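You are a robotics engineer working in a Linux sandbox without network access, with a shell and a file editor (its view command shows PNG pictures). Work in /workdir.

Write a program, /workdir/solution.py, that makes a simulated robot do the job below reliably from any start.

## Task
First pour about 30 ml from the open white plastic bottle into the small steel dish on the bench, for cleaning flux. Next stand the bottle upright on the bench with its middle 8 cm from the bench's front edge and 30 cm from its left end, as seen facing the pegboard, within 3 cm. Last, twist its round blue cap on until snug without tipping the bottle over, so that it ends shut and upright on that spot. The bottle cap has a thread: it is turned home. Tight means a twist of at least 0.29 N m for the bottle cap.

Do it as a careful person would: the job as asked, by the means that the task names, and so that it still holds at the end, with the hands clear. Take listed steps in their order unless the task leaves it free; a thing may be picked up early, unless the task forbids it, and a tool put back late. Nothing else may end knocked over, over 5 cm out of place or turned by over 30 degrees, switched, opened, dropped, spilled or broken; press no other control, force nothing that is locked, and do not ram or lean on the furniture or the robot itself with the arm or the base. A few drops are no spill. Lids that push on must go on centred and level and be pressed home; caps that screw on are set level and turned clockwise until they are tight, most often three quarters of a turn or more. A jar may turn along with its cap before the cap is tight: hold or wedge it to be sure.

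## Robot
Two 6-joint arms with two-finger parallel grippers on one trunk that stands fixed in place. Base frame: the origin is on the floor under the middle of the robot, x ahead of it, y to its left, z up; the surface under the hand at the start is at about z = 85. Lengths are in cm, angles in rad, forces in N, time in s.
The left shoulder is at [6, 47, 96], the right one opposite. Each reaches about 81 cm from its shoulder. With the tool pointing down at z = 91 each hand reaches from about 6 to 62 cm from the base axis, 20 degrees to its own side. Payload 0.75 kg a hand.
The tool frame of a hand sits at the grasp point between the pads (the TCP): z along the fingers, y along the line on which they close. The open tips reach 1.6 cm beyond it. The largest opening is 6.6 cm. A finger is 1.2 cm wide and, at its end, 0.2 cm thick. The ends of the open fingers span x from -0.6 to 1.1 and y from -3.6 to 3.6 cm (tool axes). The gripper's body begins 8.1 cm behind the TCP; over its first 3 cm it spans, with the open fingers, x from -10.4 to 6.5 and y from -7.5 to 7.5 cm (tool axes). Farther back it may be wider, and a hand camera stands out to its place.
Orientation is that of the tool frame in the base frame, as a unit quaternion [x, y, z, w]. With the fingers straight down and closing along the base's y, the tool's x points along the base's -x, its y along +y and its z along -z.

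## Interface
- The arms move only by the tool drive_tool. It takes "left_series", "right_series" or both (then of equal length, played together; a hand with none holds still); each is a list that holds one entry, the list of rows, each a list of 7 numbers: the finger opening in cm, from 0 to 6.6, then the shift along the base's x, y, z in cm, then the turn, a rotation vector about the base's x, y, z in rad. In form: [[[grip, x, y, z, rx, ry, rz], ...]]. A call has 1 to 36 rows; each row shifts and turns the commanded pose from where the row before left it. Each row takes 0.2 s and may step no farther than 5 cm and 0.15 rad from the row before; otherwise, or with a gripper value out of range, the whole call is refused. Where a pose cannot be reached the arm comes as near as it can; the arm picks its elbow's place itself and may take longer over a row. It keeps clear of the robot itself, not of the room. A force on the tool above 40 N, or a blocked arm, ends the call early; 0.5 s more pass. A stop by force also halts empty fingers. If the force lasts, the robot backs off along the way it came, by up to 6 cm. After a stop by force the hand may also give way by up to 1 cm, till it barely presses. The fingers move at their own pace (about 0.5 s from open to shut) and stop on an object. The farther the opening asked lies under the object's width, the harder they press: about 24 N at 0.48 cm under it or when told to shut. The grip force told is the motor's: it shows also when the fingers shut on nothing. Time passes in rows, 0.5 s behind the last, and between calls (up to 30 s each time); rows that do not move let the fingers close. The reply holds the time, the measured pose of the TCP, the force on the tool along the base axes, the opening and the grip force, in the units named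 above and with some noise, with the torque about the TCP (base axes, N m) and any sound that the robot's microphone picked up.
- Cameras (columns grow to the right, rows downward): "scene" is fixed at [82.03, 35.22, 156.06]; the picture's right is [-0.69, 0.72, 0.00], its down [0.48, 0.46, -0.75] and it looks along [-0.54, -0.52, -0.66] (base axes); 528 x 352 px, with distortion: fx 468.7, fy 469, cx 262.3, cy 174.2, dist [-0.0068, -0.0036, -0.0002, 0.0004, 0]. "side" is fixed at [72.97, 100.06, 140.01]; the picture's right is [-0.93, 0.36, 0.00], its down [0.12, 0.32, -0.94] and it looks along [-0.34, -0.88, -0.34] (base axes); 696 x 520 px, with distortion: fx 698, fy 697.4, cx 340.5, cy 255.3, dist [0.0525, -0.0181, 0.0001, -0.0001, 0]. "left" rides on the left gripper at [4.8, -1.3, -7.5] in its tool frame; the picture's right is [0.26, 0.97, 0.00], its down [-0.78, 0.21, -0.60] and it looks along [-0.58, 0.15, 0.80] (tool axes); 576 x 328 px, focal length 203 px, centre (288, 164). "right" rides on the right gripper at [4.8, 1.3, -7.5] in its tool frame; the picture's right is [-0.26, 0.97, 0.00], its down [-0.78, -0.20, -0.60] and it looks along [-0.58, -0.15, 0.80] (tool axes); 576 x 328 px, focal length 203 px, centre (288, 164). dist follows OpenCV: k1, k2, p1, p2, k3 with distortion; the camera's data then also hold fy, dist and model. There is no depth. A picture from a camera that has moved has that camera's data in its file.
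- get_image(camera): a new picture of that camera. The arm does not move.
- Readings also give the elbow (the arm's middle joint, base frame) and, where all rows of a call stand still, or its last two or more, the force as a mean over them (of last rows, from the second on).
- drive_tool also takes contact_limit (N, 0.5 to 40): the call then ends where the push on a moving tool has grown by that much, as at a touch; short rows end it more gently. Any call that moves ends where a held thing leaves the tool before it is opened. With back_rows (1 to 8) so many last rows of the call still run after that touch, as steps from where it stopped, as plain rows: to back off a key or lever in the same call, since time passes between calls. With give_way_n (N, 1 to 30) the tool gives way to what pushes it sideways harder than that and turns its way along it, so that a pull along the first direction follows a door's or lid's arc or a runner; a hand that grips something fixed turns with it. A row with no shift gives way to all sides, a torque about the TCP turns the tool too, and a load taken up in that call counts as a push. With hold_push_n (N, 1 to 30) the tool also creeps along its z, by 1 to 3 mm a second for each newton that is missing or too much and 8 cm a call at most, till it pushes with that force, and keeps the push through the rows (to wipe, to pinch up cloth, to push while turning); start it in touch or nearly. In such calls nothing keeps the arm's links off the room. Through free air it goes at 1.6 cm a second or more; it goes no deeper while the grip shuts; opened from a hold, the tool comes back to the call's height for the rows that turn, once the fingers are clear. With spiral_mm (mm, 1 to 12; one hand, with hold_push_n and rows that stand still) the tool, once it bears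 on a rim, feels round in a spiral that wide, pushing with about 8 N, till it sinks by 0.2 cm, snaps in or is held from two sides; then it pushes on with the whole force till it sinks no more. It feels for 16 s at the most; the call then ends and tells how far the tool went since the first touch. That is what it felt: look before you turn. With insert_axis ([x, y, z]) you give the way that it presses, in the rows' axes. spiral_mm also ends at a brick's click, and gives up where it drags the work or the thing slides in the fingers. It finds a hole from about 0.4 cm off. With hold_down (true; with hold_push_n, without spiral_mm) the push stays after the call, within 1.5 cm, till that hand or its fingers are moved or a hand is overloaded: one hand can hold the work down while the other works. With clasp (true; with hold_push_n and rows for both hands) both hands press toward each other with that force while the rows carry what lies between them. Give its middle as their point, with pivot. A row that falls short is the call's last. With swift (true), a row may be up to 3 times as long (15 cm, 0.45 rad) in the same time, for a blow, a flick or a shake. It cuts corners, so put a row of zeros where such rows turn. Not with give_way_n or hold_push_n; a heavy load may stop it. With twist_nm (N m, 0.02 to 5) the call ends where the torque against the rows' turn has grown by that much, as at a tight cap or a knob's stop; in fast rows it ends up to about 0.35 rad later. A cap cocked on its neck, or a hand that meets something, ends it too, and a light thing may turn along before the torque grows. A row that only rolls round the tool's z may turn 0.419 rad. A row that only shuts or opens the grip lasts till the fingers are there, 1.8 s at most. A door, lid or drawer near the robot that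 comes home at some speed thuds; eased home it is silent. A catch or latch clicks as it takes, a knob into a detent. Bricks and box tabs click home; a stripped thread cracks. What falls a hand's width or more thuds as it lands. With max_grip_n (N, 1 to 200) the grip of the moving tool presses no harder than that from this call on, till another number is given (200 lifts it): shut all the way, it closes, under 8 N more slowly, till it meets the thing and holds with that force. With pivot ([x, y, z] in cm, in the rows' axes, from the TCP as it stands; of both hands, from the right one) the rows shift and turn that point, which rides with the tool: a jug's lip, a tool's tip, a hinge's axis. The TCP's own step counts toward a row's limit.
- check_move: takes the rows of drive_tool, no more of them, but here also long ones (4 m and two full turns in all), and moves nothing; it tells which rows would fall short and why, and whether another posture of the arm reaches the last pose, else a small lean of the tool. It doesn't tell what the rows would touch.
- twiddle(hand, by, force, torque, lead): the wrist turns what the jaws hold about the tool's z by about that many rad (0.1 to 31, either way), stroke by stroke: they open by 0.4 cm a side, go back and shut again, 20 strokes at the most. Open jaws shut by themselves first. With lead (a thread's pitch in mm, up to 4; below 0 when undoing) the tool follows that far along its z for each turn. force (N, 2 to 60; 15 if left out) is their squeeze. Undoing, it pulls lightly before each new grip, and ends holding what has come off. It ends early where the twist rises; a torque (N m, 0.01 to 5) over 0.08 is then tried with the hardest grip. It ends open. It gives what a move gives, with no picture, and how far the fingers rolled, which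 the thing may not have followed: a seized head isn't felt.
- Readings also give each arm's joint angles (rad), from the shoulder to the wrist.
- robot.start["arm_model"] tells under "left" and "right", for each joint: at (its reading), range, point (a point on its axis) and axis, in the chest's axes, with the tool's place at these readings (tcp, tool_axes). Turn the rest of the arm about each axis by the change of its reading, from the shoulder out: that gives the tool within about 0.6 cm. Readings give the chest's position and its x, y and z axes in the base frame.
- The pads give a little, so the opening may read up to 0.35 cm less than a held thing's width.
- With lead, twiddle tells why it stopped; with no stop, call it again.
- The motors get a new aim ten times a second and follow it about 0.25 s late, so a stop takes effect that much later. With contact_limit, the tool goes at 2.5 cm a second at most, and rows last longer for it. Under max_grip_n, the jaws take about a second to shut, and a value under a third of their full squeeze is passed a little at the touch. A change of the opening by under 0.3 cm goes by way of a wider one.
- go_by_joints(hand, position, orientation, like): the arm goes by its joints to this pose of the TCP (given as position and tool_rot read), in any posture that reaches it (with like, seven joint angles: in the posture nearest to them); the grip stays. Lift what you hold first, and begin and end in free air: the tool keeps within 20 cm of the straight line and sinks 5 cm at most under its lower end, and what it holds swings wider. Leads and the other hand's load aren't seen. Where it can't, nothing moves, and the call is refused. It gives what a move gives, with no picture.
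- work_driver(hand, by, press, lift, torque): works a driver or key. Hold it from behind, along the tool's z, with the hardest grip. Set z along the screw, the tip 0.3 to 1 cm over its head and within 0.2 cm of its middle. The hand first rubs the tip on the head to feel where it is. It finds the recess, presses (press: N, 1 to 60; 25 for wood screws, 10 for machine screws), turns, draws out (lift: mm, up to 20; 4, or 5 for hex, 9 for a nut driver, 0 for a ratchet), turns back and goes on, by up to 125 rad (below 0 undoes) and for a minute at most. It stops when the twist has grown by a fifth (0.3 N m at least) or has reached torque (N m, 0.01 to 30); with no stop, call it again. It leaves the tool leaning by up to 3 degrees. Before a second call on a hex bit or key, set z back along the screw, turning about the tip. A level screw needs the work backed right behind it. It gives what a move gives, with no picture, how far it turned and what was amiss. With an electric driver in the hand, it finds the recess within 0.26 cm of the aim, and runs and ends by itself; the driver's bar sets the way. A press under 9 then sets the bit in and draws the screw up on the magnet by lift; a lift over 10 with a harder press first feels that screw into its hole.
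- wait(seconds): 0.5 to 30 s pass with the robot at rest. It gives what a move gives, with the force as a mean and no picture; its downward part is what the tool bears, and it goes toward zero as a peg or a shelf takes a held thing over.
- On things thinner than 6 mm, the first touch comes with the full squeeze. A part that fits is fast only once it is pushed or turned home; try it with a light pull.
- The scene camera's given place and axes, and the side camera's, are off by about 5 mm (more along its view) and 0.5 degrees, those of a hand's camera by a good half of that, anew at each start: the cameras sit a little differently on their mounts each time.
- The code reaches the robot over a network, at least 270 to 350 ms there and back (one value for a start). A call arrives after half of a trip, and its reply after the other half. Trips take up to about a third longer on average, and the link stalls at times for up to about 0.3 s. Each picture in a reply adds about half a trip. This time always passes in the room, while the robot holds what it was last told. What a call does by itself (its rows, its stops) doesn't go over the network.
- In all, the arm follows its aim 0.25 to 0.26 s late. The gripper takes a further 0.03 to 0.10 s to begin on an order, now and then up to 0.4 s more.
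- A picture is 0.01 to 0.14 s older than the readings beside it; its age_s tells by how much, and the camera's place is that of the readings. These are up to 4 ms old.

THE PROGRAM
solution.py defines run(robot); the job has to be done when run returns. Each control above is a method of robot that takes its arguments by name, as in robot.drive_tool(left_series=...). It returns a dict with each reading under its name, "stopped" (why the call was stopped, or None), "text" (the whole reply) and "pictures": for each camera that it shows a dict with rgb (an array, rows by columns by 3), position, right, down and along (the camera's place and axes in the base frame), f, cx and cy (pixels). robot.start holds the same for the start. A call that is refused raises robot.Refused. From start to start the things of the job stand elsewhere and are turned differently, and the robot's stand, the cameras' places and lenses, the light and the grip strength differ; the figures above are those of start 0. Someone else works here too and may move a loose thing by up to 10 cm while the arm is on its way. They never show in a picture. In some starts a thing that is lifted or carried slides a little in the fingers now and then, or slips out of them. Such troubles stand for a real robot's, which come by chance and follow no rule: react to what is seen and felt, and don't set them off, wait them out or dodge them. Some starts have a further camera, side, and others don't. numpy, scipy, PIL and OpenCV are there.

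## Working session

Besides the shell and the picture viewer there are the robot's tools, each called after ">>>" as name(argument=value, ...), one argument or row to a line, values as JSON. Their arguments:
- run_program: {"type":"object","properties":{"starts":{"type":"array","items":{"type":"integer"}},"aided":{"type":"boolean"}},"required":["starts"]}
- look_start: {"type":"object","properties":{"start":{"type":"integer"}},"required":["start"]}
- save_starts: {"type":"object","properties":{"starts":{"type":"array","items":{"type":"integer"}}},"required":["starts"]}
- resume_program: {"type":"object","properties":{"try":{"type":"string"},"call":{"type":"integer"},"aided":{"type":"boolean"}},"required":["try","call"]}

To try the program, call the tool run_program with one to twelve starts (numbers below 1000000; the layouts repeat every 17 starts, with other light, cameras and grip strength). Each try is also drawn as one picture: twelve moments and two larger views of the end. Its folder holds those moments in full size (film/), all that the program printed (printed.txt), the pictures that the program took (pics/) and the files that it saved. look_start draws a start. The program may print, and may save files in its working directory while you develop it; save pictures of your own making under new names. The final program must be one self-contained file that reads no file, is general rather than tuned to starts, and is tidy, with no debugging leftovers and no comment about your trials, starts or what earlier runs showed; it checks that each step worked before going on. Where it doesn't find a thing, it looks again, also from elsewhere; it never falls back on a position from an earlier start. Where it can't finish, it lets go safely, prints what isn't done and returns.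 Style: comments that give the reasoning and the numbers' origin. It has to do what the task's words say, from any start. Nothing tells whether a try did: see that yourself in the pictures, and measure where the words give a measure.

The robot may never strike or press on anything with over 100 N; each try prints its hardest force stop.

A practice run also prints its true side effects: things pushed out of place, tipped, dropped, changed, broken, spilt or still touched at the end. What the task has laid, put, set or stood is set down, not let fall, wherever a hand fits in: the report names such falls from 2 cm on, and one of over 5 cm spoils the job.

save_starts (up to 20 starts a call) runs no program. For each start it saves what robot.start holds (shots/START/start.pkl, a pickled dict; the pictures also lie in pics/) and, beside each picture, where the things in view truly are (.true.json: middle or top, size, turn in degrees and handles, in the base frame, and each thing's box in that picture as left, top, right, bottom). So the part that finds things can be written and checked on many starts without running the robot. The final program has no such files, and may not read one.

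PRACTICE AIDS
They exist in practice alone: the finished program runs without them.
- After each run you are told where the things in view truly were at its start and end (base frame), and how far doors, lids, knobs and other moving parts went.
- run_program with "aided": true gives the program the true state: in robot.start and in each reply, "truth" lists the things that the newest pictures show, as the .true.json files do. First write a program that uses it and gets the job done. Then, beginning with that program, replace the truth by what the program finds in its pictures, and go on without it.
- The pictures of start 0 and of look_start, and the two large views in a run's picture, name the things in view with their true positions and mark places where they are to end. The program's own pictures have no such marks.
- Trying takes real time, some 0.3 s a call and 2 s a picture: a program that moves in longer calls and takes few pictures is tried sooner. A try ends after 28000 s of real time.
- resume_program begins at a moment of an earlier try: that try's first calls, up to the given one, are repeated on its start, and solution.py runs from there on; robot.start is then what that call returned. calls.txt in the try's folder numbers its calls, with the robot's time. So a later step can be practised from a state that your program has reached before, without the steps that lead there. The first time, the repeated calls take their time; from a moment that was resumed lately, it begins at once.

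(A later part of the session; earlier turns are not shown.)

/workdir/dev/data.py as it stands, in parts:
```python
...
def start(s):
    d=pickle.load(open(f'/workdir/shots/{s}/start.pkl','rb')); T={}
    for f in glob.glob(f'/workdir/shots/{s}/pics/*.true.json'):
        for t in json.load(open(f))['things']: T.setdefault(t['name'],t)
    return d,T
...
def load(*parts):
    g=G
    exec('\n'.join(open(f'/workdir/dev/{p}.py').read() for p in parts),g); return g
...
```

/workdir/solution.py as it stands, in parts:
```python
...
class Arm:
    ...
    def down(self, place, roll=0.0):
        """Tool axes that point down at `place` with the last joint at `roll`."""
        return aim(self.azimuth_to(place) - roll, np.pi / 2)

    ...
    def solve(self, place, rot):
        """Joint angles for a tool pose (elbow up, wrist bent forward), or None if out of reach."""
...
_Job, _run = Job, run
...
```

```bash
cd /workdir && sed -n 1,360p dev/f_job.py
```

```text
# ---------------------------------------------------------------- the job

# Pairs of places from which the left and the right hand's cameras overlook the bench.
LOOKOUTS = [([24, 20, 113], [25, -20, 113]), ([30, 6, 113], [30, -32, 113]), ([28, 34, 113], [32, -4, 113])]
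WORKPLACE = (np.array([38.0, 0.0]), 36)    # middle and radius of what both hands reach
# The left hand's two holds on the bottle, as pitch and height. The first keeps the hand above the
# dish. The second is flatter, so that the right hand can turn over the neck.
CARRY, STEADY = (28 * DEG, 6.3), (14 * DEG, 5.8)
ML_PER_RAD = 370           # near level, what the bottle gives for more tilt: the moment of the surface about the lip
ENOUGH_ML = POUR_ML - 5
CAP_OPEN = 4.8             # a cm to spare on either side of the cap
WOUND_BACK, WOUND_UP = -2.6, 2.7           # the right wrist's roll at the start and the end of a stroke


def apart(a, b):
    return np.hypot(a[0] - b[0], a[1] - b[1])


class Job:
    def __init__(self, robot):
        self.robot, self.last = robot, robot.start
        self.left, self.right = Arm(self, "left"), Arm(self, "right")
        self.fixed = [name for name in ("scene", "side") if name in robot.start["pictures"]]
        self.places = {}           # where each thing was last seen standing
        self.spots = {}            # where the bottle is to stand, as each fixed camera sees it
        self.spot = None           # and as the left arm reads it
        self.pitch = CARRY[0]      # the pitch of the left hand's present hold
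        self.cap_roll = 0.0        # the roll at which the right hand had room to pick the cap up
        self.mouth = None          # where the right arm reads the bottle's mouth
        self.poured, self.stands, self.cap_on, self.tight = 0.0, False, False, False

    def call(self, name, **arguments):
        self.last = getattr(self.robot, name)(**arguments)
        return self.last

    def picture(self, camera):
        return self.robot.get_image(camera=camera)["pictures"][camera]

    # ------------------------------------------------------------ room to move

    def in_the_way(self, arm, but=None):
        """Balls round the other arm and round the things that stand on the bench."""
        other = self.right if arm is self.left else self.left
        taken = [hand.shape.name for hand in (arm, other) if hand.held]
        return np.vstack([other.body(other.here)] + [shape.balls(foot) for shape, foot in self.places.items()
                                                     if shape is not but and shape.name not in taken])

    def travel(self, arm, place, rot):
        """Swing to a pose; with the shoulder raised on the way, if it passes too near to something."""
        obstacles, start, goal = self.in_the_way(arm), arm.here, arm.reach(place, rot)
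        up = np.array([0, -0.22, 0, 0, 0, 0])      # this lifts the hand by about 10 cm

        def room(joints):
            balls = arm.body(joints)
            return min(gap(balls, obstacles), np.min(balls[:, 2] - balls[:, 3]) - BENCH_Z)

        def merit(route):
            return min(needed, *(room(q) for a, b in zip([start] + route, route) for q in np.linspace(a, b, 10)))

        needed = min(3, room(start), room(goal)) - 0.5
        routes = [[goal], [(start + goal) / 2 + up, goal], [start + up, goal], [goal + up, goal], [start + up, goal + up, goal]]
        route = max(routes, key=merit)
        if len(route) > 1 or merit(route) < 1: self.note('  travel', arm.side, place, needed, [round(float(merit(r)), 1) for r in routes])  # DEV
        for joints in route:
            arm.swing(joints)

    def park(self, arm):
        """Take an empty hand, or the one with the cap, up and to its own side."""
        place = np.array([23, 30 * np.sign(arm.shoulder[1]), 111])
        if np.linalg.norm(arm.pose[0] - place) > 3:
            self.travel(arm, place, arm.down(place))

    # ------------------------------------------------------------ finding things

    def look_round(self, lookouts):
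        """Move the empty hands to a pair of lookouts; gives the views of all cameras that are free."""
        views = {}
        for arm, place in zip((self.left, self.right), np.array(lookouts, float)):
            pose = place, aim(-0.2 * np.sign(arm.shoulder[1]), 92 * DEG)
            if not arm.held and arm.room([pose], self.in_the_way(arm)) > 3:
                self.travel(arm, *pose)
                views[arm.side] = arm.view()
        return {name: View(self.picture(name)) for name in self.fixed} | views

    def candidates(self, shape, views):
        """Where a thing may stand, those places first on which several views agree."""
        finds = [[find for find in shape.search(view, *WORKPLACE) if find.match > 0.6 * shape.sure] for view in views.values()]
        ranked = []
        for find in sum(finds, []):        # the fixed cameras come first, and give the better place
            if all(apart(find.foot, foot) > 5 for _, foot in ranked):
                votes = [max([0] + [other.match for other in some if apart(other.foot, find.foot) < 5]) for some in finds]
                ranked.append((np.linalg.norm(votes), np.r_[find.foot[:2], BENCH_Z]))
        ranked.sort(key=lambda entry: -entry[0])
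        self.note(' candidates', shape.name, *[np.r_[foot[:2], votes] for votes, foot in ranked[:3]], self.tell(shape))  # DEV
        return [foot for votes, foot in ranked[:3] if votes > shape.sure]

    def spot_by(self, view):
        """The bottle's spot by the bench's edges in one view, in which the things must not pass for an edge."""
        feet, screens = [], []
        for shape, place in self.places.items():
            seen = shape.find(view, place, 4.5)
            feet.append(seen.foot if seen else place)
            screens += list(shape.balls(feet[-1], margin=1.2 if seen else 3))
        view.screens = screens
        if not view.hand:
            view.screens += [ball + [0, 0, 0, 1] for arm in (self.left, self.right) for ball in arm.body(arm.here)]
        return spot_in(view, np.array(feet))

    def survey(self):
        """Find the three things and the bottle's spot, looking from further places while one is missing."""
        for lookouts in LOOKOUTS:
            missing = [shape for shape in (BOTTLE, DISH, CAP) if shape not in self.places]
            if not missing and self.spot is not None:
                return
            views = self.look_round(lookouts)
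            for shape in missing:
                self.places.update({shape: foot for foot in self.candidates(shape, views)[:1]})
            for name, view in views.items():
                if self.places and name not in self.spots and (name in self.fixed or self.spot is None):
                    spot = self.spot_by(view)
                    self.note(' edges', name, spot)  # DEV
                    if spot is not None and name in self.fixed:
                        self.spots[name] = spot
                    if self.spot is None:
                        self.spot = spot

    def guesses(self, shape):
        if shape in self.places:
            yield self.places.pop(shape)
        for lookouts in LOOKOUTS:
            yield from self.candidates(shape, self.look_round(lookouts))

    def locate(self, shape, look):
        """Find a thing close up, as someone may have moved it. `look` brings a camera to a guess."""
        for guess in self.guesses(shape):
            for _ in range(3):
                self.places[shape] = guess
                try:
                    seen = look(guess)
                finally:
                    del self.places[shape]
                self.note(' locate', shape.name, guess, *(seen or ()), self.tell(shape))  # DEV
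                if seen is None:
                    break
                moved, guess = apart(seen.foot, guess), np.r_[seen.foot[:2], BENCH_Z]
                if moved < 4:
                    self.places[shape] = guess
                    return seen
        raise Trouble(f"the {shape.name} is not to be found")

    def way_to_spot(self):
        """The shift from the standing bottle to its spot, if a fixed camera shows the bottle.

        Such a camera may be off by 3 cm, but it is off alike for the bottle and for the edges.
        """
        for name, spot in self.spots.items():
            view = View(self.picture(name))
            seen = BOTTLE.find(view, self.places[BOTTLE], 4.5)
            self.note(' spot', name, seen and seen.foot, seen and seen.match, spot, 'arm', self.places[BOTTLE], self.tell(BOTTLE))  # DEV
            if seen:
                return spot - view.at_height(seen.foot, BENCH_Z)
        return None

    # ------------------------------------------------------------ lifting and setting down

    def lift(self, arm, height):
        """Raise the held thing's foot by `height`, looking at each step whether it comes along."""
        floor, slid = arm.carried.foot[2], 0.0
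        for step in (1.0, 1.0, 1.3, 1.8, 1.8, 1.8):
            missing = floor + height - arm.carried.foot[2]
            if missing > 0.5:
                arm.rise(min(step, missing), step=1)
                before = arm.held
                arm.check_hold(ignore=0.15)
                slid += np.linalg.norm(arm.held.foot - before.foot + (arm.held.axis - before.axis) * arm.shape.height / 2)
                if slid > 0.7:
                    raise Trouble(f"the {arm.shape.name} slides in the {arm.side} hand")

    def set_down(self, arm, foot, rot):
        """Stand the held thing on the bench at `foot`, and open the hand."""
        arm.settle(*arm.carrying(foot + UP * 1.2, UP, rot), within=0.25)
        if not arm.sink(3):
            raise Trouble(f"the {arm.shape.name} does not come to rest on the bench")
        arm.rest()
        stood = arm.carried.foot
        self.note(' down', stood, arm.carried.axis[:2] / DEG, self.tell(arm.shape))  # DEV
        return stood

    # ------------------------------------------------------------ the bottle

    def way_to_bottle(self, foot, hold):
        """The left hand's poses on its way to the bottle: a look from above, then three ever nearer."""
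        pitch, height = hold
        obstacles = self.in_the_way(self.left, but=BOTTLE)

        def way(azimuth):
            ahead = heading(azimuth)
            return [(foot + UP * 18 - ahead * 9, aim(azimuth, 50 * DEG))] + [
                (foot + UP * (height + up) - ahead * back, aim(azimuth, pitch)) for back, up in ((8, 3.5), (4.5, 0.7), (0, 0))]

        def merit(azimuth):
            poses = way(azimuth)
            ease = self.left.ease(poses + [(poses[-1][0] + UP * 7, poses[-1][1])])
            return 8 * min(ease, 0.35) + 2 * min(self.left.room(poses, obstacles), 2.5) - abs(azimuth + 20 * DEG)

        azimuth = max(np.arange(-120, 41, 5) * DEG, key=merit)
        if merit(azimuth) == -np.inf:
            raise Trouble("the bottle is out of the left hand's reach")
        self.note('  way', azimuth / DEG, self.left.ease(way(azimuth)), self.left.room(way(azimuth), obstacles))  # DEV
        return azimuth, way(azimuth)

    def grasp_bottle(self, hold):
        left = self.left

        def look(guess):
            self.travel(left, *self.way_to_bottle(guess, hold)[1][0])
            return BOTTLE.find(left.view(), guess, 13)

        def see_again():
            again = BOTTLE.find(left.view(), seen.foot, 2)
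            self.note(' near', left.pose[0], again and (again.foot, again.axis[:2] / DEG, again.match), self.tell(BOTTLE))  # DEV
            if again is None:
                raise Trouble("the bottle is no longer before the left hand")
            return again

        left.grip = OPEN
        self.park(self.right)
        seen = self.locate(BOTTLE, look)
        to_spot = self.way_to_spot()
        way = self.way_to_bottle(seen.foot, hold)[1]
        (far, near, at), rot = [place - seen.foot for place, _ in way[1:]], way[-1][1]
        self.travel(left, seen.foot + far, rot)
        seen = left.level(see_again())
        left.settle(seen.foot + near, rot, within=0.15)
        seen = left.level(see_again())
        left.line(seen.foot + at, rot, step=1)
        seen = see_again()
        if abs((seen.foot - left.pose[0]) @ rot[:, 1]) > 0.2:      # or one pad would push it over
            left.settle(seen.foot + at, rot, within=0.15)
        self.places[BOTTLE], self.pitch = seen.foot, hold[0]
        left.take(BOTTLE, seen.foot)
        # The bottle is now midway between the pads. If it looks otherwise, the camera is off by that.
        off = (left.held.foot + left.held.axis * hold[1]) * [0, 1, 0]
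        left.mount, left.held = left.mount - off, left.held._replace(foot=left.held.foot - off)
        self.places[BOTTLE] = left.carried.foot
        if to_spot is not None:
            self.spot = self.places[BOTTLE] + to_spot

    def take_bottle(self):
        """Pick the bottle up till its foot is well over the dish."""
        self.grasp_bottle(CARRY)
        self.stands = False
        self.lift(self.left, 5.5)

    def stand_bottle(self, place):
        left = self.left
        foot = np.r_[place[:2], self.places[BOTTLE][2]]
        rot = aim(self.way_to_bottle(foot, CARRY)[0], self.pitch)
        self.travel(left, *left.carrying(foot + UP * 5.5, UP, rot))
        left.check_hold()
        self.places[BOTTLE] = self.set_down(left, foot, rot)
        self.release_bottle()

    def release_bottle(self):
        """Open the left hand, see that the bottle stays standing, and draw back."""
        left = self.left
        left.jaws(OPEN)
        seen = BOTTLE.find(left.view(), self.places[BOTTLE], 2)
        self.withdraw_left()
        if seen is None:
            raise Trouble("the bottle does not stand where it was put")
        self.places[BOTTLE] = seen.foot

    def withdraw_left(self):
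        place, rot = self.left.pose
        for back, up in ((8, 3.5), (6, 6), (3, 9)):
            pose = place - back * unit(rot[:, 2] * [1, 1, 0]) + UP * up, rot
            if self.left.ease([pose]) > 0:
                self.left.line(*pose, step=1.5)
                break
        self.park(self.left)

    # ------------------------------------------------------------ pouring

    def pouring(self, dish, azimuth, tilt, above=0.0):
        """The left hand's pose with the bottle tilted towards `azimuth` and its lip over the dish."""
        ahead = heading(azimuth)
        axis, under = UP * np.cos(tilt) + ahead * np.sin(tilt), ahead * np.cos(tilt) - UP * np.sin(tilt)
        # The lip is 3.2 cm over the rim, which the shoulder then clears by 1.4 cm; while the bottle is
        # steeper, it is as high as keeps the foot 3 cm over the bench. The stream arcs forward a little.
        height = max(6.5, 3 + 12.5 * axis[2] - 1.5 * under[2]) + above
        lip = dish + UP * height - 0.8 * ahead
        foot = lip - BOTTLE.height * axis - BODY[-1][0] * under
        return self.left.carrying(foot, axis, aim(azimuth, self.pitch + tilt))

    def way_to_pour(self, dish):
        """The direction in which to pour, and the pose from which the right camera watches from the side."""
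        left, right = self.left, self.right

        def poses(azimuth):
            return [self.pouring(dish, azimuth, tilt * DEG, above) for tilt, above in ((30, 3), (65, 2.5), (72, 0), (93, 0))]

        def watching(azimuth, pitch, distance):
            # From 39 degrees up, the near rim leaves the far wall's foot free, and the neck its lower half.
            # The hand turns 10 degrees aside, so that the bottle shows between its fingers.
            rot = aim(azimuth + 10 * DEG, pitch)
            return dish + UP * 1.5 - distance * aim(azimuth, 39 * DEG)[:, 2] - rot @ right.camera, rot

        def merit(option):
            azimuth, pitch, distance = option
            pose = watching(*option)
            return (20 * min(right.ease([pose]), 0.15) + 3 * min(right.room([pose], taken), 3.5) - distance / 3
                    - 5 * pitch - 2 * abs(azimuth - along - np.pi / 2))

        radial = left.azimuth_to(dish)
        along = max(radial + np.arange(-60, 61, 5) * DEG, key=lambda a: 5 * min(left.ease(poses(a)), 0.2) - abs(a - radial))
        taken = np.vstack([left.body(left.reach(*pose)) for pose in poses(along)])
        best = max(product(right.azimuth_to(dish) + np.arange(-45, 31, 15) * DEG, np.arange(50, 76, 6) * DEG,
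                           (23, 26, 29, 33)), key=merit)
        self.note(' pour plan', radial / DEG, along / DEG, left.ease(poses(along)), best[0] / DEG, best[1] / DEG, best[2], right.room([watching(*best)], taken))  # DEV
        if merit(best) == -np.inf:
            raise Trouble("the dish is out of reach")
        return along, watching(*best)

    def watch(self, dish):
        """A new view of the dish, which only the arm's creep has shifted in the picture."""
        view = self.right.view()
        seen = DISH_RIM.pull(view, dish.foot, dish.axis, shift=0.1, lean=0.1 * DEG, reach=0.3)
        if seen.match < DISH_RIM.sure:
            raise Trouble("the dish is no longer under the bottle")
        return view, seen

    def aim_lip(self, dish, azimuth):
        """Where the dish stands by the left arm's readings, which differ from the right's by up to 3 cm.

        The right camera sees both the dish and the bottle, tilted too little to pour.
        """
        left = self.left
        target = np.r_[dish.foot[:2], self.places[BOTTLE][2]]
        for above in (2.5, 1.0):
            left.line(*self.pouring(target, azimuth, 64 * DEG, above), step=1.5, step_turn=0.06)
            left.rest()
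            left.check_hold(ignore=0.3)
            (view, dish), carried = self.watch(dish), left.carried
            shifts = [dish.foot - target + np.array(step) for step in product((-2, -1, 0, 1, 2), (-2, -1, 0, 1, 2), (-0.7, 0.7))]
            seen = max((BOTTLE.pull(view, carried.foot + shift, carried.axis) for shift in shifts), key=lambda s: s.match)
            seen = BOTTLE.fit(view, seen.foot, seen.axis)
            self.note(' lip', dish.foot, dish.match, carried.foot + BOTTLE.height * carried.axis, seen.foot + BOTTLE.height * seen.axis, seen.match, np.arccos(seen.axis @ dish.axis) / DEG, np.arccos(carried.axis[2]) / DEG, self.tell(BOTTLE), self.tell(DISH))  # DEV
            if seen.match < 0.8 * BOTTLE.sure:
                raise Trouble("the bottle cannot be made out over the dish")
            target = dish.foot + carried.foot - seen.foot + BOTTLE.height * (carried.axis - seen.axis)
        return target

    def trickle(self, dish, target, azimuth):
        """Tilt on by small steps, till the level in the dish shows that it is enough."""
        left, tilt, already = self.left, 71 * DEG, self.poured
        view, dish = self.watch(dish)
        first = level_in(view, dish)
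```

```bash
cd /workdir && sed -n 360,710p dev/f_job.py; cat dev/z_dev.py; cat dev.sh mk.sh nt.sh
```

```text
        first = level_in(view, dish)
        try:
            while self.poured < POUR_ML - 2:       # that much still runs before the stream is cut
                if tilt > 93 * DEG:
                    raise Trouble("no liquid is seen to rise in the dish")
                left.line(*self.pouring(target, azimuth, tilt), step=1, step_turn=0.03)
                left.rest()
                left.check_hold(ignore=0.5)
                view, dish = self.watch(dish)
                self.poured = already + volume(first, level_in(view, dish))
                self.note(' tilt', tilt / DEG, np.arccos(left.carried.axis[2]) / DEG, first, self.poured, dish.match, self.tell(BOTTLE))  # DEV
                tilt += np.clip(0.5 * (POUR_ML - self.poured) / ML_PER_RAD, 0.25 * DEG, 1.4 * DEG)
        finally:
            if left.held:
                left.line(*self.pouring(target, azimuth, 60 * DEG, 1), step=1.5)       # briskly, to cut the stream off
        self.call("wait", seconds=1.5)
        self.poured = already + volume(first, level_in(*self.watch(dish)))
        self.note(' poured', self.poured)  # DEV

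    def pour(self):
        left, right = self.left, self.right
        azimuth = None

        def look(guess):
            nonlocal azimuth
            self.park(right)
            azimuth, watching = self.way_to_pour(guess)
            self.travel(left, *self.pouring(guess, azimuth, 30 * DEG, 3))
            self.travel(right, *watching)
            right.rest()
            left.check_hold(ignore=0.3)
            return DISH_NEAR.find(right.view(), guess, 13)

        self.tag = 'grasp'  # DEV
        self.take_bottle()
        self.tag = 'dish'  # DEV
        dish = self.locate(DISH, look)
        target = self.aim_lip(dish, azimuth)
        self.tag = 'pour'  # DEV
        self.trickle(dish, target, azimuth)
        self.park(right)
        left.line(*self.pouring(target, azimuth, 30 * DEG, 3), step=1.5, step_turn=0.06)
        self.places[DISH] = np.r_[target[:2], BENCH_Z]
        if self.poured < ENOUGH_ML:
            raise Trouble(f"the dish holds only {self.poured:.0f} ml")

    # ------------------------------------------------------------ standing it on its spot

    def stand(self, within):
        """See to it that the bottle stands free, at most `within` cm from its spot."""
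        self.tag = 'stand'  # DEV
        if self.spot is None:
            raise Trouble("the bench's edges are not to be found")
        for _ in range(3):
            if self.left.held:
                self.stand_bottle(self.spot)
            if BOTTLE in self.places:
                to_spot = self.way_to_spot()
                if to_spot is not None:
                    self.spot = self.places[BOTTLE] + to_spot
                self.note(' stood', self.places[BOTTLE], self.spot, self.tell(BOTTLE))  # DEV
                self.stands = apart(self.places[BOTTLE], self.spot) < within
                if self.stands:
                    return
            self.take_bottle()
        raise Trouble("the bottle does not come to stand on its spot")

    # ------------------------------------------------------------ the cap

    def see_cap(self, shape, foot, within):
        """The cap from close above, standing near `foot`."""
        view = self.right.view()
        guesses = [foot + np.array(step) * within for step in product((-0.5, 0, 0.5), (-0.5, 0, 0.5), (0,))]
        seen = max((CAP_TOP.pull(view, guess, UP, reach=0.6) for guess in guesses), key=lambda s: s.match)
        seen = shape.fit(view, seen.foot + (seen.axis - UP) * CAP.height, UP, lean=3 * DEG, reach=0.3)
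        self.note(' cap', self.right.pose[0], seen.foot, seen.axis[:2] / DEG, seen.match, self.tell(CAP))  # DEV
        if seen.match < shape.sure:
            raise Trouble("the cap is no longer under the right hand")
        return seen

    def grip_cap(self, shape, foot, rot, above):
        """Come down to `above` cm over the cap's top, and shut on it with its middle on the wrist's axis."""
        right = self.right
        for height, within in ((2, 0.3), (above, 0.1)):
            right.settle(foot + UP * (CAP.height + height), rot, within)
            seen = self.see_cap(shape, foot, 0.6)
            if angle_between(seen.axis, UP) > 10 * DEG:
                raise Trouble("the cap does not lie level")
            if shape is CAP_NEAR:
                seen = right.level(seen)
            foot = seen.foot + (seen.axis - UP) * CAP.height
        if apart(foot, right.pose[0]) > 0.13:
            right.settle(foot + UP * (CAP.height + above), rot, 0.08)
        right.take(shape, foot)

    def pick_cap(self):
        right = self.right

        def look(guess):
            self.travel(right, guess + UP * 20 - 2 * heading(right.azimuth_to(guess)), right.down(guess, -0.8))
            view = right.view()
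            seen = CAP.find(view, guess, 13)
            seen = seen and CAP_TOP.fit(view, seen.foot, UP, reach=0.3)
            return seen if seen and seen.match > 0.8 * CAP_TOP.sure else None

        def room(roll):
            return right.room([(foot + UP * 1.9, right.down(foot, roll))], self.in_the_way(right, but=CAP))

        right.grip = CAP_OPEN
        self.park(self.left)
        seen = self.locate(CAP, look)
        foot = seen.foot + (seen.axis - UP) * CAP.height
        roll = max(np.arange(WOUND_BACK, WOUND_UP, 0.2), key=lambda roll: 3 * min(room(roll), 2) - roll / 2)
        self.note(' pick', roll, room(roll))  # DEV
        self.cap_roll = roll
        sightings = []
        # At 8.5 cm the gripper's body passes over the bottle.
        for next_roll in (roll + (1.7 if roll < 0 else -1.7), roll, None):
            place, rot = right.pose
            sightings.append((place, rot, (foot + UP * CAP.height - place) @ rot))
            if next_roll is not None:
                self.travel(right, foot + UP * 8.5, right.down(foot, next_roll))
                seen = self.see_cap(CAP_TOP, foot, 1.5)
                foot = seen.foot + (seen.axis - UP) * CAP.height
        foot = right.calibrate(sightings) - UP * CAP.height
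        self.grip_cap(CAP_NEAR, foot, right.down(foot, roll), 0.3)     # the tips end 0.3 cm over the bench
        self.places[CAP] = right.carried.foot
        self.lift(right, 2)
        right.rise(14)
        right.check_hold()

    def see_neck(self, mouth, within):
        """The bottle under the held cap, and the view."""
        right = self.right
        view = right.view()
        right.check_hold(view=view, lean=1.5 * DEG)
        view.screens = list(CAP.balls(*right.carried[:2], margin=-0.1))
        seen = NECK.fit(view, mouth - UP * BOTTLE.height, UP, reach=0.4) if within < 1 else NECK.find(view, mouth, within)
        if seen is None or seen.match < NECK.sure:
            raise Trouble("the bottle's neck is not to be seen under the cap")
        self.note(' mouth', seen.foot + seen.axis * BOTTLE.height, seen.axis[:2] / DEG, seen.match, 'cap', right.carried.foot, self.tell(CAP), self.tell(BOTTLE))  # DEV
        return seen, view

    def seat_cap(self):
        """Lower the cap onto the neck by sight, till it sinks to the thread.

        It has under a mm of play, about as much as the joints scatter. So it often meets the rim
        first, and would be cocked if it were pushed about there. It is lifted and aimed anew.
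        """
        right = self.right
        mouth = self.left.carried.foot + UP * BOTTLE.height
        rot = right.down(mouth, WOUND_BACK)
        self.travel(right, *right.carrying(mouth + UP * 8, UP, rot))
        mouth = right.level(self.see_neck(mouth, 4)[0]).foot + UP * BOTTLE.height
        right.settle(*right.carrying(mouth + UP * 2, UP, rot), within=0.2)
        seen, view = self.see_neck(mouth, 0.5)
        mouth = right.level(seen).foot + UP * BOTTLE.height
        mouth = view.at_height(mouth, mouth[2] - 0.33)     # the white bottle looks that much nearer than it is
        drifts = [np.zeros(3)]
        for _ in range(20):
            if angle_between(right.held.axis, -UP) > 10 * DEG:
                raise Trouble("the cap has turned in the fingers")
            aimed = mouth - np.mean(drifts, axis=0)
            right.settle(*right.carrying(aimed + UP * 0.5, UP, rot), within=0.06)
            right.sink(2.2)
            self.note(' touch', mouth - right.carried.foot, self.tell(CAP), self.tell(BOTTLE))  # DEV
            if mouth[2] - right.carried.foot[2] > 0.55:    # on the rim it is 0 deep, on the thread 0.9 cm
                seen = CAP_TOP.fit(right.view(), *right.carried[:2])
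                self.note(' in', seen.axis[:2] / DEG, seen.match)  # DEV
                if angle_between(seen.axis, UP) < 8 * DEG:
                    self.mouth, self.cap_on = mouth, True
                    del self.places[CAP]
                    return
                right.rise(3, step=1)
                right.check_hold()
                continue
            # At the touch the mouth's height is known, and with it the distance along the line of sight.
            seen, view = self.see_neck(mouth, 0.5)
            mouth = view.at_height(seen.foot + seen.axis * BOTTLE.height, right.carried.foot[2])
            drifts.append((right.carried.foot - aimed) * [1, 1, 0])
            self.note(' rim', (right.carried.foot - mouth) @ right.pose[1], 'dz', (seen.foot + seen.axis * BOTTLE.height - mouth)[2], 'drift', drifts[-1])  # DEV
            right.rise(0.9, step=0.6)
        raise Trouble("the cap does not go onto the neck")

    def leave_cap(self, pushing):
        """Open the right hand and raise it. A push that is still on would sink the open hand by a cm,
        so it is taken off in the same row; the thread then holds the cap down."""
        right = self.right
        right.grip, right.held = CAP_OPEN, None
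        right.drive([np.r_[UP * 1.8 * pushing, 0, 0, 0], np.zeros(6), np.zeros(6)])
        right.rise(3, step=1.5)

    def twist(self):
        """The torque against turning the cap on."""
        return -float(self.right.reading("wrist_torque") @ self.right.lean.T @ self.right.pose[1][:, 2])

    def snug(self):
        """Turn on by small steps while the twist rises, and tell whether the cap is tight.

        The reading holds up to 0.1 N m of the wrist's own friction. Far beyond that margin the cap
        would climb out of the fingers.
        """
        twists = []
        while len(twists) < 5 or (len(twists) < 20 and twists[-1] > 0.17):
            self.right.roll(0.017)
            twists.append(self.twist())
            self.note(' snug', self.right.joints[5], twists[-1], self.right.opening, self.tell(CAP))  # DEV
            if twists[-1] > TIGHT_NM + 0.15 or sum(twist > TIGHT_NM + 0.08 for twist in twists) > 3:
                return True
        return False

    def stroke(self):
        """Turn the cap on till it is tight or the wrist is wound up."""
        right = self.right
        for _ in range(12):
            left_over = WOUND_UP - 0.3 - right.joints[5]
            if left_over < 0.2:
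                break
            # Slowly, since at the end the twist rises by 0.5 N m in 0.1 rad.
            stopped = right.roll(min(left_over, 1.75), step=0.05, hold_push_n=3, twist_nm=0.2)
            self.note(' roll', stopped, right.joints[5], self.twist(), right.pose[0], right.opening, self.tell(CAP), self.tell(BOTTLE))  # DEV
            if (stopped or self.twist() > 0.2) and self.snug():
                return True
        return False

    def tighten(self):
        right = self.right
        foot = self.mouth - UP * 0.9
        for _ in range(4):
            # A fresh grip puts the cap on the wrist's axis, so that turning does not drag the bottle.
            rot = right.down(foot, WOUND_BACK)
            self.travel(right, foot + UP * 4.5, rot)
            self.grip_cap(CAP_TOP, foot, rot, 0.1)
            tight = self.stroke()
            foot = right.carried.foot
            self.leave_cap(pushing=True)
            if tight:
                seen = self.see_cap(CAP_TOP, foot, 0.6)
                self.note(' shut', self.mouth - seen.foot, self.tell(CAP), self.tell(BOTTLE))  # DEV
                if angle_between(seen.axis, UP) > 10 * DEG or self.mouth[2] - seen.foot[2] < 0.7:
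                    raise Trouble("the cap is stuck without being home")
                self.tight = True
                return
        raise Trouble("the cap does not get tight")

    def close(self):
        self.tag = 'cap'  # DEV
        if not self.cap_on:
            self.pick_cap()
        self.tag = 'steady'  # DEV
        self.grasp_bottle(STEADY)
        if apart(self.places[BOTTLE], self.spot) > 2:
            raise Trouble("the bottle has left its spot")
        self.left.rest()
        self.tag = 'seat'  # DEV
        if self.cap_on:
            self.find_cap_on_neck()
        else:
            self.seat_cap()
            self.leave_cap(pushing=False)
        self.tag = 'turn'  # DEV
        self.tighten()
        self.tag = 'end'  # DEV
        self.park(self.right)
        self.release_bottle()

    def find_cap_on_neck(self):
        right = self.right
        foot = self.left.carried.foot + UP * (BOTTLE.height - 0.9)
        right.grip = CAP_OPEN
        self.travel(right, foot + UP * 9, right.down(foot, WOUND_BACK))
        try:
            seen = self.see_cap(CAP_TOP, foot, 2.5)
        except Trouble:
            self.cap_on = False
            raise
        self.mouth = seen.foot + (seen.axis - UP) * CAP.height + UP * 0.9

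    # ------------------------------------------------------------ starting afresh

    def free_right(self):
        right = self.right
        if right.held and not self.cap_on:
            foot = self.places[CAP]
            if right.carried.foot[2] > foot[2] + 0.4:
                rot = right.pose[1]
                if apart(right.carried.foot, foot) > 2:
                    right.rise(4)
                    rot = right.down(foot, self.cap_roll)
                    self.travel(right, *right.carrying(foot + UP * 14, UP, rot))
                self.places[CAP] = self.set_down(right, foot, rot)
        if right.grip < CAP_OPEN:
            right.jaws(CAP_OPEN)
        if right.pose[1][2, 2] < -0.95 and right.pose[0][2] < 104:
            right.rise(107 - right.pose[0][2])
        self.park(right)

    def free_left(self):
        left = self.left
        if left.held and left.carried.foot[2] > self.places[BOTTLE][2] + 0.5:
            foot = self.places[BOTTLE]
            if apart(left.carried.foot, foot) > 2:
                self.stand_bottle(foot)
                return
            self.places[BOTTLE] = self.set_down(left, foot, left.pose[1])
        if left.grip < OPEN:
            left.jaws(OPEN)
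        if left.pose[0][2] < 102:
            self.withdraw_left()
        self.park(left)

    def let_go(self):
        """Set down what the hands hold, open them and take them out of the way."""
        self.tag = 'letgo'  # DEV
        for free in (self.free_right, self.free_left):
            for _ in range(2):
                try:
                    free()
                    break
                except (Trouble, self.robot.Refused) as trouble:
                    print("While letting go:", trouble)
                    self.note('LETGO', trouble)  # DEV

    def work(self):
        """Do whatever is still to be done."""
        if self.poured < ENOUGH_ML:
            self.survey()
            self.pour()
        if not self.tight:
            self.stand(within=1.3)
            self.close()
        self.stand(within=2.2)


def run(robot):
    job = Job(robot)
    for _ in range(7):
        try:
            job.work()
            print(f"Done: about {job.poured:.0f} ml are poured, the bottle stands on its spot, and its cap is tight.")
            return
        except (Trouble, robot.Refused) as trouble:
            print("Starting afresh:", trouble)
            job.note('TROUBLE', trouble, job.tell(BOTTLE), job.tell(CAP), job.tell(DISH))  # DEV
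            job.let_go()
    undone = {"pouring 30 ml into the dish": job.poured >= ENOUGH_ML, "standing the bottle on its spot": job.stands,
              "twisting the cap tight": job.tight}
    print("Not done:", "; ".join(step for step, done in undone.items() if not done) or "the last check")


import pickle, traceback
_Job, _run = Job, run
NAMES = {'bottle': 'alcohol bottle', 'cap': 'bottle cap', 'dish': 'steel dish'}
def fmt(v):
    return np.round(v, 2).tolist() if isinstance(v, (np.ndarray, float, np.floating)) else [fmt(w) for w in v] if isinstance(v, tuple) else v
class Job(_Job):
    def __init__(s, robot):
        s.out = open('notes.txt', 'w'); s.n = 0; s.log = []; s.tag = 'survey'; s.truth = {}; s.calls = 0
        s.keep(robot.start); _Job.__init__(s, robot); Job.me = s
    def keep(s, r):
        s.fresh = {t['name']: t for t in r.get('truth') or []}; s.truth.update(s.fresh)
    def call(s, name, **kw):
        r = _Job.call(s, name, **kw); s.keep(r); s.calls += 1
        s.log.append((name, kw, {k: v for k, v in r.items() if k not in ('pictures', 'truth', 'text')}))
        x = {k: v for k, v in r.items() if k not in s.robot.start and 'allow' not in k and 'mean force' not in k and 'so far' not in k and 'stopped in' not in k and k != 'truth'}
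        if r['stopped'] or x: s.note('  !', name, r['stopped'], x)
        return r
    def picture(s, cam):
        r = s.robot.get_image(camera=cam); p = r['pictures'][cam]; s.keep(r); s.calls += 1
        pickle.dump(dict(pic=p, cam=cam, truth=r.get('truth'), lean={A.side: A.lean for A in (s.left, s.right)}, mount={A.side: A.mount for A in (s.left, s.right)},
                         held={A.side: A.held and tuple(A.carried) for A in (s.left, s.right)}, r={k: v for k, v in s.last.items() if k not in ('pictures', 'truth', 'text')}), open(f'p{s.n:03d}_{cam}_{s.tag}.pkl', 'wb')); s.n += 1
        return p
    def tell(s, shape):
        n = NAMES[shape.name]; t = s.truth.get(n)
        return '<%s%s %s t%s y%s>' % (shape.name[0], '' if n in s.fresh else '?', t.get('centre'), t.get('tilt'), int(t.get('yaw'))) if t else ''
    def note(s, *x):
        print('%.0f c%d p%d' % (s.last['time_s'], s.calls, s.n - 1), *[fmt(v) for v in x], file=s.out, flush=True)
def run(robot):
    try:
        _run(robot)
    except Exception:
        Job.me.note(traceback.format_exc()); print(traceback.format_exc()[-400:])
    pickle.dump(({k: v for k, v in robot.start.items() if k != 'pictures'}, Job.me.log), open('log.pkl', 'wb'))
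#!/bin/sh
cd /workdir; ./mk.sh a_head c_view d_shape d2_bench b_arm f_job z_dev
#!/bin/sh
# ./mk.sh part... -> solution.py
cd /workdir/dev; for p in "$@"; do cat $p.py; done > ../solution.py; python3 -m py_compile ../solution.py
#!/bin/sh
# nt.sh run pattern
grep -E "$2" /workdir/runs/$1/notes.txt | sed 's/, /,/g' | cut -c1-${3:-210}
```

```bash
cd /workdir && cat dev/data.py && cat > dev/reach.py <<'EOF'
import sys, pickle, json, glob, numpy as np
sys.path.insert(0,'/workdir')
import solution as S
class R: pass
seen=set()
for st in range(37):
    f=f'/workdir/shots/{st}/start.pkl'
    try: start=pickle.load(open(f,'rb'))
    except Exception as e: continue
    tj=json.load(open(glob.glob(f'/workdir/shots/{st}/pics/*scene*.true.json')[0]))
    things=tj if isinstance(tj,list) else tj.get('things') or tj.get('truth')
    T={t['name']:t for t in things}
    r=R(); r.start=start
    job=S._Job(r)
    bt=[t for n,t in T.items() if 'bench' in n][0]
    c=bt.get('centre') or bt.get('top')
    goal=np.array([c[0]-11,c[1]-10,85.])
    def zmax(p,roll=-2.6):
        zs=[z for z in np.arange(86,120,0.5) if job.right.solve(np.r_[p[:2],z], job.right.down(p,roll)) is not None]
        return (min(zs),max(zs)) if zs else None
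    g=lambda n: np.round(T[n]['centre'][:2],1).tolist() if n in T else None
    print(st, 'goal',np.round(goal[:2],1), zmax(goal), '+2:',zmax(goal+[1,1.7,0]), 'cap',g('bottle cap'), zmax(np.array(T['bottle cap']['centre'])) if 'bottle cap' in T else None,'bottle',g('alcohol bottle'),'dish',g('steel dish'), np.round(job.right.shoulder,1))
EOF
python3 dev/reach.py
```

```text
import pickle,glob,json,numpy as np
def start(s):
    d=pickle.load(open(f'/workdir/shots/{s}/start.pkl','rb')); T={}
    for f in glob.glob(f'/workdir/shots/{s}/pics/*.true.json'):
        for t in json.load(open(f))['things']: T.setdefault(t['name'],t)
    return d,T
G={}
def load(*parts):
    g=G
    exec('\n'.join(open(f'/workdir/dev/{p}.py').read() for p in parts),g); return g
import cv2
from scipy.spatial.transform import Rotation
def hand_of(r,side):
    return (np.array(r[side+'_position']),Rotation.from_quat(r[side+'_tool_rot']).as_matrix(),r[side+'_opening']) if side in('left','right') else None
def overlay(pic,v,items,box=None,scale=3,pad=14):
    rgb=np.asarray(pic['rgb'])
    if 'dist' in pic: rgb=cv2.undistort(rgb,np.array([[v.focal[0],0,v.centre[0]],[0,v.focal[1],v.centre[1]],[0,0,1]]),np.array(pic['dist'],float))
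    P=[]
    for sh,s in items:
        o=G['Outline'](sh.edges,v,s.foot[None],s.axis); P.append(o.pixels[0][o.seen[0]>0])
    P=np.concatenate(P) if P else np.zeros((0,2))
    if box is None:
        box=(0,0,rgb.shape[1],rgb.shape[0]) if not len(P) else (max(0,int(P[:,0].min())-pad),max(0,int(P[:,1].min())-pad),int(P[:,0].max())+pad,int(P[:,1].max())+pad)
    im=rgb[box[1]:box[3],box[0]:box[2],::-1]
    if scale>20: scale=scale/max(im.shape[:2])
    im=cv2.resize(im,None,fx=scale,fy=scale,interpolation=cv2.INTER_CUBIC)
    for p in P:
        q=((p-box[:2]+.5)*scale-.5)*16; cv2.circle(im,(int(q[0]),int(q[1])),14,(0,0,255),-1,cv2.LINE_AA,4)
    return im
def view_of(f,mount=True):
    d=pickle.load(open(f,'rb')); cam=d['cam']; h=hand_of(d['r'],cam); v=G['View'](d['pic'],h)
    if h and 'lean' in d:
        L=d['lean'][cam]; v.hand=(h[0],L@h[1],h[2]); v.eye=h[0]+L@(v.eye-h[0])+mount*(L@h[1]@d['mount'][cam]); v.axes=v.axes@L.T
    return v,d,{t['name']:t for t in d['truth'] or []}
0 goal [ 35. -10.] (np.float64(86.0), np.float64(113.5)) +2: (np.float64(86.0), np.float64(111.0)) cap [35.0, -20.0] (np.float64(86.0), np.float64(118.5)) bottle [48.3, -4.0] dish [37.6, 10.8] [  6. -47.  96.]
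1 goal [35. -5.] (np.float64(86.0), np.float64(108.0)) +2: (np.float64(86.0), np.float64(105.0)) cap [35.0, -15.0] (np.float64(86.0), np.float64(116.5)) bottle [41.1, 3.0] dish [42.1, 20.4] [  6. -47.  96.]
2 goal [30. -5.] (np.float64(86.0), np.float64(112.0)) +2: (np.float64(86.0), np.float64(109.5)) cap [30.0, -15.0] (np.float64(86.0), np.float64(118.5)) bottle [28.4, 8.2] dish [40.8, 14.9] [  6. -47.  96.]
3 goal [30. -5.] (np.float64(86.0), np.float64(112.0)) +2: (np.float64(86.0), np.float64(109.0)) cap [30.0, -15.0] (np.float64(86.0), np.float64(118.5)) bottle [37.6, 8.4] dish [28.8, 20.5] [  6. -47.  96.]
4 goal [30. -5.] (np.float64(86.0), np.float64(112.0)) +2: (np.float64(86.0), np.float64(109.5)) cap [30.0, -15.0] (np.float64(86.0), np.float64(118.5)) bottle [42.1, -8.4] dish [42.6, 13.4] [  6. -47.  96.]
5 goal [30. -5.] (np.float64(86.0), np.float64(112.0)) +2: (np.float64(86.0), np.float64(109.5)) cap [30.0, -15.0] (np.float64(86.0), np.float64(118.5)) bottle [43.5, -7.2] dish [42.9, 14.8] [  6. -47.  96.]
6 goal [30. -5.] (np.float64(86.0), np.float64(112.0)) +2: (np.float64(86.0), np.float64(109.0)) cap [30.0, -15.0] (np.float64(86.0), np.float64(118.5)) bottle [43.1, -7.4] dish [27.5, 5.8] [  6. -47.  96.]
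7 goal [30. -5.] (np.float64(86.0), np.float64(112.0)) +2: (np.float64(86.0), np.float64(109.5)) cap [30.0, -15.0] (np.float64(86.0), np.float64(118.5)) bottle [31.0, 5.3] dish [41.8, 14.0] [  6. -47.  96.]
8 goal [ 30. -10.] (np.float64(86.0), np.float64(116.0)) +2: (np.float64(86.0), np.float64(114.0)) cap [30.0, -20.0] (np.float64(86.0), np.float64(119.5)) bottle [31.2, 5.2] dish [31.4, 14.9] [  6. -47.  96.]
9 goal [ 35. -10.] (np.float64(86.0), np.float64(113.5)) +2: (np.float64(86.0), np.float64(111.0)) cap [35.0, -20.0] (np.float64(86.0), np.float64(118.5)) bottle [48.5, 5.9] dish [32.5, 6.5] [  6. -47.  96.]
10 goal [30. -5.] (np.float64(86.0), np.float64(112.0)) +2: (np.float64(86.0), np.float64(109.5)) cap [30.0, -15.0] (np.float64(86.0), np.float64(118.5)) bottle [44.8, -1.0] dish [33.4, 5.9] [  6. -47.  96.]
11 goal [30. -5.] (np.float64(86.0), np.float64(112.0)) +2: (np.float64(86.0), np.float64(109.5)) cap [30.0, -15.0] (np.float64(86.0), np.float64(118.5)) bottle [41.5, 4.6] dish [29.9, 18.0] [  6. -47.  96.]
12 goal [30. -5.] (np.float64(86.0), np.float64(112.0)) +2: (np.float64(86.0), np.float64(109.5)) cap [30.0, -15.0] (np.float64(86.0), np.float64(118.5)) bottle [42.9, -9.6] dish [31.8, 4.2] [  6. -47.  96.]
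13 goal [30.  0.] (np.float64(86.0), np.float64(105.5)) +2: (np.float64(86.0), np.float64(101.5)) cap [30.0, -10.0] (np.float64(86.0), np.float64(116.0)) bottle [41.3, 13.8] dish [29.0, 16.1] [  6. -47.  96.]
14 goal [30.  0.] (np.float64(86.0), np.float64(105.5)) +2: (np.float64(86.0), np.float64(101.5)) cap [30.0, -10.0] (np.float64(86.0), np.float64(116.0)) bottle [40.4, 8.2] dish [37.6, 23.3] [  6. -47.  96.]
15 goal [30. -5.] (np.float64(86.0), np.float64(112.0)) +2: (np.float64(86.0), np.float64(109.5)) cap [30.0, -15.0] (np.float64(86.0), np.float64(118.5)) bottle [32.3, 2.8] dish [30.5, 18.2] [  6. -47.  96.]
16 goal [30.  0.] (np.float64(86.0), np.float64(105.5)) +2: (np.float64(86.0), np.float64(101.5)) cap [30.0, -10.0] (np.float64(86.0), np.float64(116.0)) bottle [41.8, 9.1] dish [29.5, 22.1] [  6. -47.  96.]
17 goal [ 35. -10.] (np.float64(86.0), np.float64(113.5)) +2: (np.float64(86.0), np.float64(111.0)) cap [35.0, -20.0] (np.float64(86.0), np.float64(118.5)) bottle [48.3, -4.0] dish [37.6, 10.8] [  6. -47.  96.]
18 goal [35. -5.] (np.float64(86.0), np.float64(108.0)) +2: (np.float64(86.0), np.float64(105.0)) cap [35.0, -15.0] (np.float64(86.0), np.float64(116.5)) bottle [41.1, 3.0] dish [42.1, 20.4] [  6. -47.  96.]
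19 goal [30. -5.] (np.float64(86.0), np.float64(112.0)) +2: (np.float64(86.0), np.float64(109.5)) cap [30.0, -15.0] (np.float64(86.0), np.float64(118.5)) bottle [28.4, 8.2] dish [40.8, 14.9] [  6. -47.  96.]
20 goal [30. -5.] (np.float64(86.0), np.float64(112.0)) +2: (np.float64(86.0), np.float64(109.5)) cap [30.0, -15.0] (np.float64(86.0), np.float64(118.5)) bottle [37.6, 8.4] dish [28.8, 20.5] [  6. -47.  96.]
21 goal [30. -5.] (np.float64(86.0), np.float64(112.0)) +2: (np.float64(86.0), np.float64(109.5)) cap [30.0, -15.0] (np.float64(86.0), np.float64(118.5)) bottle [42.1, -8.4] dish [42.6, 13.4] [  6. -47.  96.]
22 goal [30. -5.] (np.float64(86.0), np.float64(112.0)) +2: (np.float64(86.0), np.float64(109.5)) cap [30.0, -15.0] (np.float64(86.0), np.float64(118.5)) bottle [43.5, -7.2] dish [42.9, 14.8] [  6. -47.  96.]
23 goal [30. -5.] (np.float64(86.0), np.float64(112.0)) +2: (np.float64(86.0), np.float64(109.5)) cap [30.0, -15.0] (np.float64(86.0), np.float64(118.5)) bottle [43.1, -7.4] dish [27.5, 5.8] [  6. -47.  96.]
24 goal [30. -5.] (np.float64(86.0), np.float64(112.0)) +2: (np.float64(86.0), np.float64(109.5)) cap [30.0, -15.0] (np.float64(86.0), np.float64(118.5)) bottle [31.0, 5.3] dish [41.8, 14.0] [  6. -47.  96.]
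25 goal [ 30. -10.] (np.float64(86.0), np.float64(116.0)) +2: (np.float64(86.0), np.float64(114.0)) cap [30.0, -20.0] (np.float64(86.0), np.float64(119.5)) bottle [31.2, 5.2] dish [31.4, 14.9] [  6. -47.  96.]
26 goal [ 35. -10.] (np.float64(86.0), np.float64(113.5)) +2: (np.float64(86.0), np.float64(111.0)) cap [35.0, -20.0] (np.float64(86.0), np.float64(118.5)) bottle [48.5, 5.9] dish [32.5, 6.5] [  6. -47.  96.]
27 goal [30. -5.] (np.float64(86.0), np.float64(112.0)) +2: (np.float64(86.0), np.float64(109.5)) cap [30.0, -15.0] (np.float64(86.0), np.float64(118.5)) bottle [44.8, -1.0] dish [33.4, 5.9] [  6. -47.  96.]
28 goal [30. -5.] (np.float64(86.0), np.float64(112.0)) +2: (np.float64(86.0), np.float64(109.5)) cap [30.0, -15.0] (np.float64(86.0), np.float64(118.5)) bottle [41.5, 4.6] dish [29.9, 18.0] [  6. -47.  96.]
29 goal [30. -5.] (np.float64(86.0), np.float64(112.0)) +2: (np.float64(86.0), np.float64(109.5)) cap [30.0, -15.0] (np.float64(86.0), np.float64(118.5)) bottle [42.9, -9.6] dish [31.8, 4.2] [  6. -47.  96.]
30 goal [30.  0.] (np.float64(86.0), np.float64(105.5)) +2: (np.float64(86.0), np.float64(101.5)) cap [30.0, -10.0] (np.float64(86.0), np.float64(116.0)) bottle [41.3, 13.8] dish [29.0, 16.1] [  6. -47.  96.]
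31 goal [30.  0.] (np.float64(86.0), np.float64(105.5)) +2: (np.float64(86.0), np.float64(101.5)) cap [30.0, -10.0] (np.float64(86.0), np.float64(116.0)) bottle [40.4, 8.2] dish [37.6, 23.3] [  6. -47.  96.]
32 goal [30. -5.] (np.float64(86.0), np.float64(112.0)) +2: (np.float64(86.0), np.float64(109.5)) cap [30.0, -15.0] (np.float64(86.0), np.float64(118.5)) bottle [32.3, 2.8] dish [30.5, 18.2] [  6. -47.  96.]
33 goal [30.  0.] (np.float64(86.0), np.float64(105.5)) +2: (np.float64(86.0), np.float64(101.5)) cap [30.0, -10.0] (np.float64(86.0), np.float64(116.0)) bottle [41.8, 9.1] dish [29.5, 22.1] [  6. -47.  96.]
34 goal [ 35. -10.] (np.float64(86.0), np.float64(113.5)) +2: (np.float64(86.0), np.float64(111.0)) cap [35.0, -20.0] (np.float64(86.0), np.float64(118.5)) bottle [48.3, -4.0] dish [37.6, 10.8] [  6. -47.  96.]
35 goal [35. -5.] (np.float64(86.0), np.float64(108.0)) +2: (np.float64(86.0), np.float64(105.0)) cap [35.0, -15.0] (np.float64(86.0), np.float64(116.5)) bottle [41.1, 3.0] dish [42.1, 20.4] [  6. -47.  96.]
36 goal [30. -5.] (np.float64(86.0), np.float64(112.0)) +2: (np.float64(86.0), np.float64(109.5)) cap [30.0, -15.0] (np.float64(86.0), np.float64(118.5)) bottle [28.4, 8.2] dish [40.8, 14.9] [  6. -47.  96.]
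```

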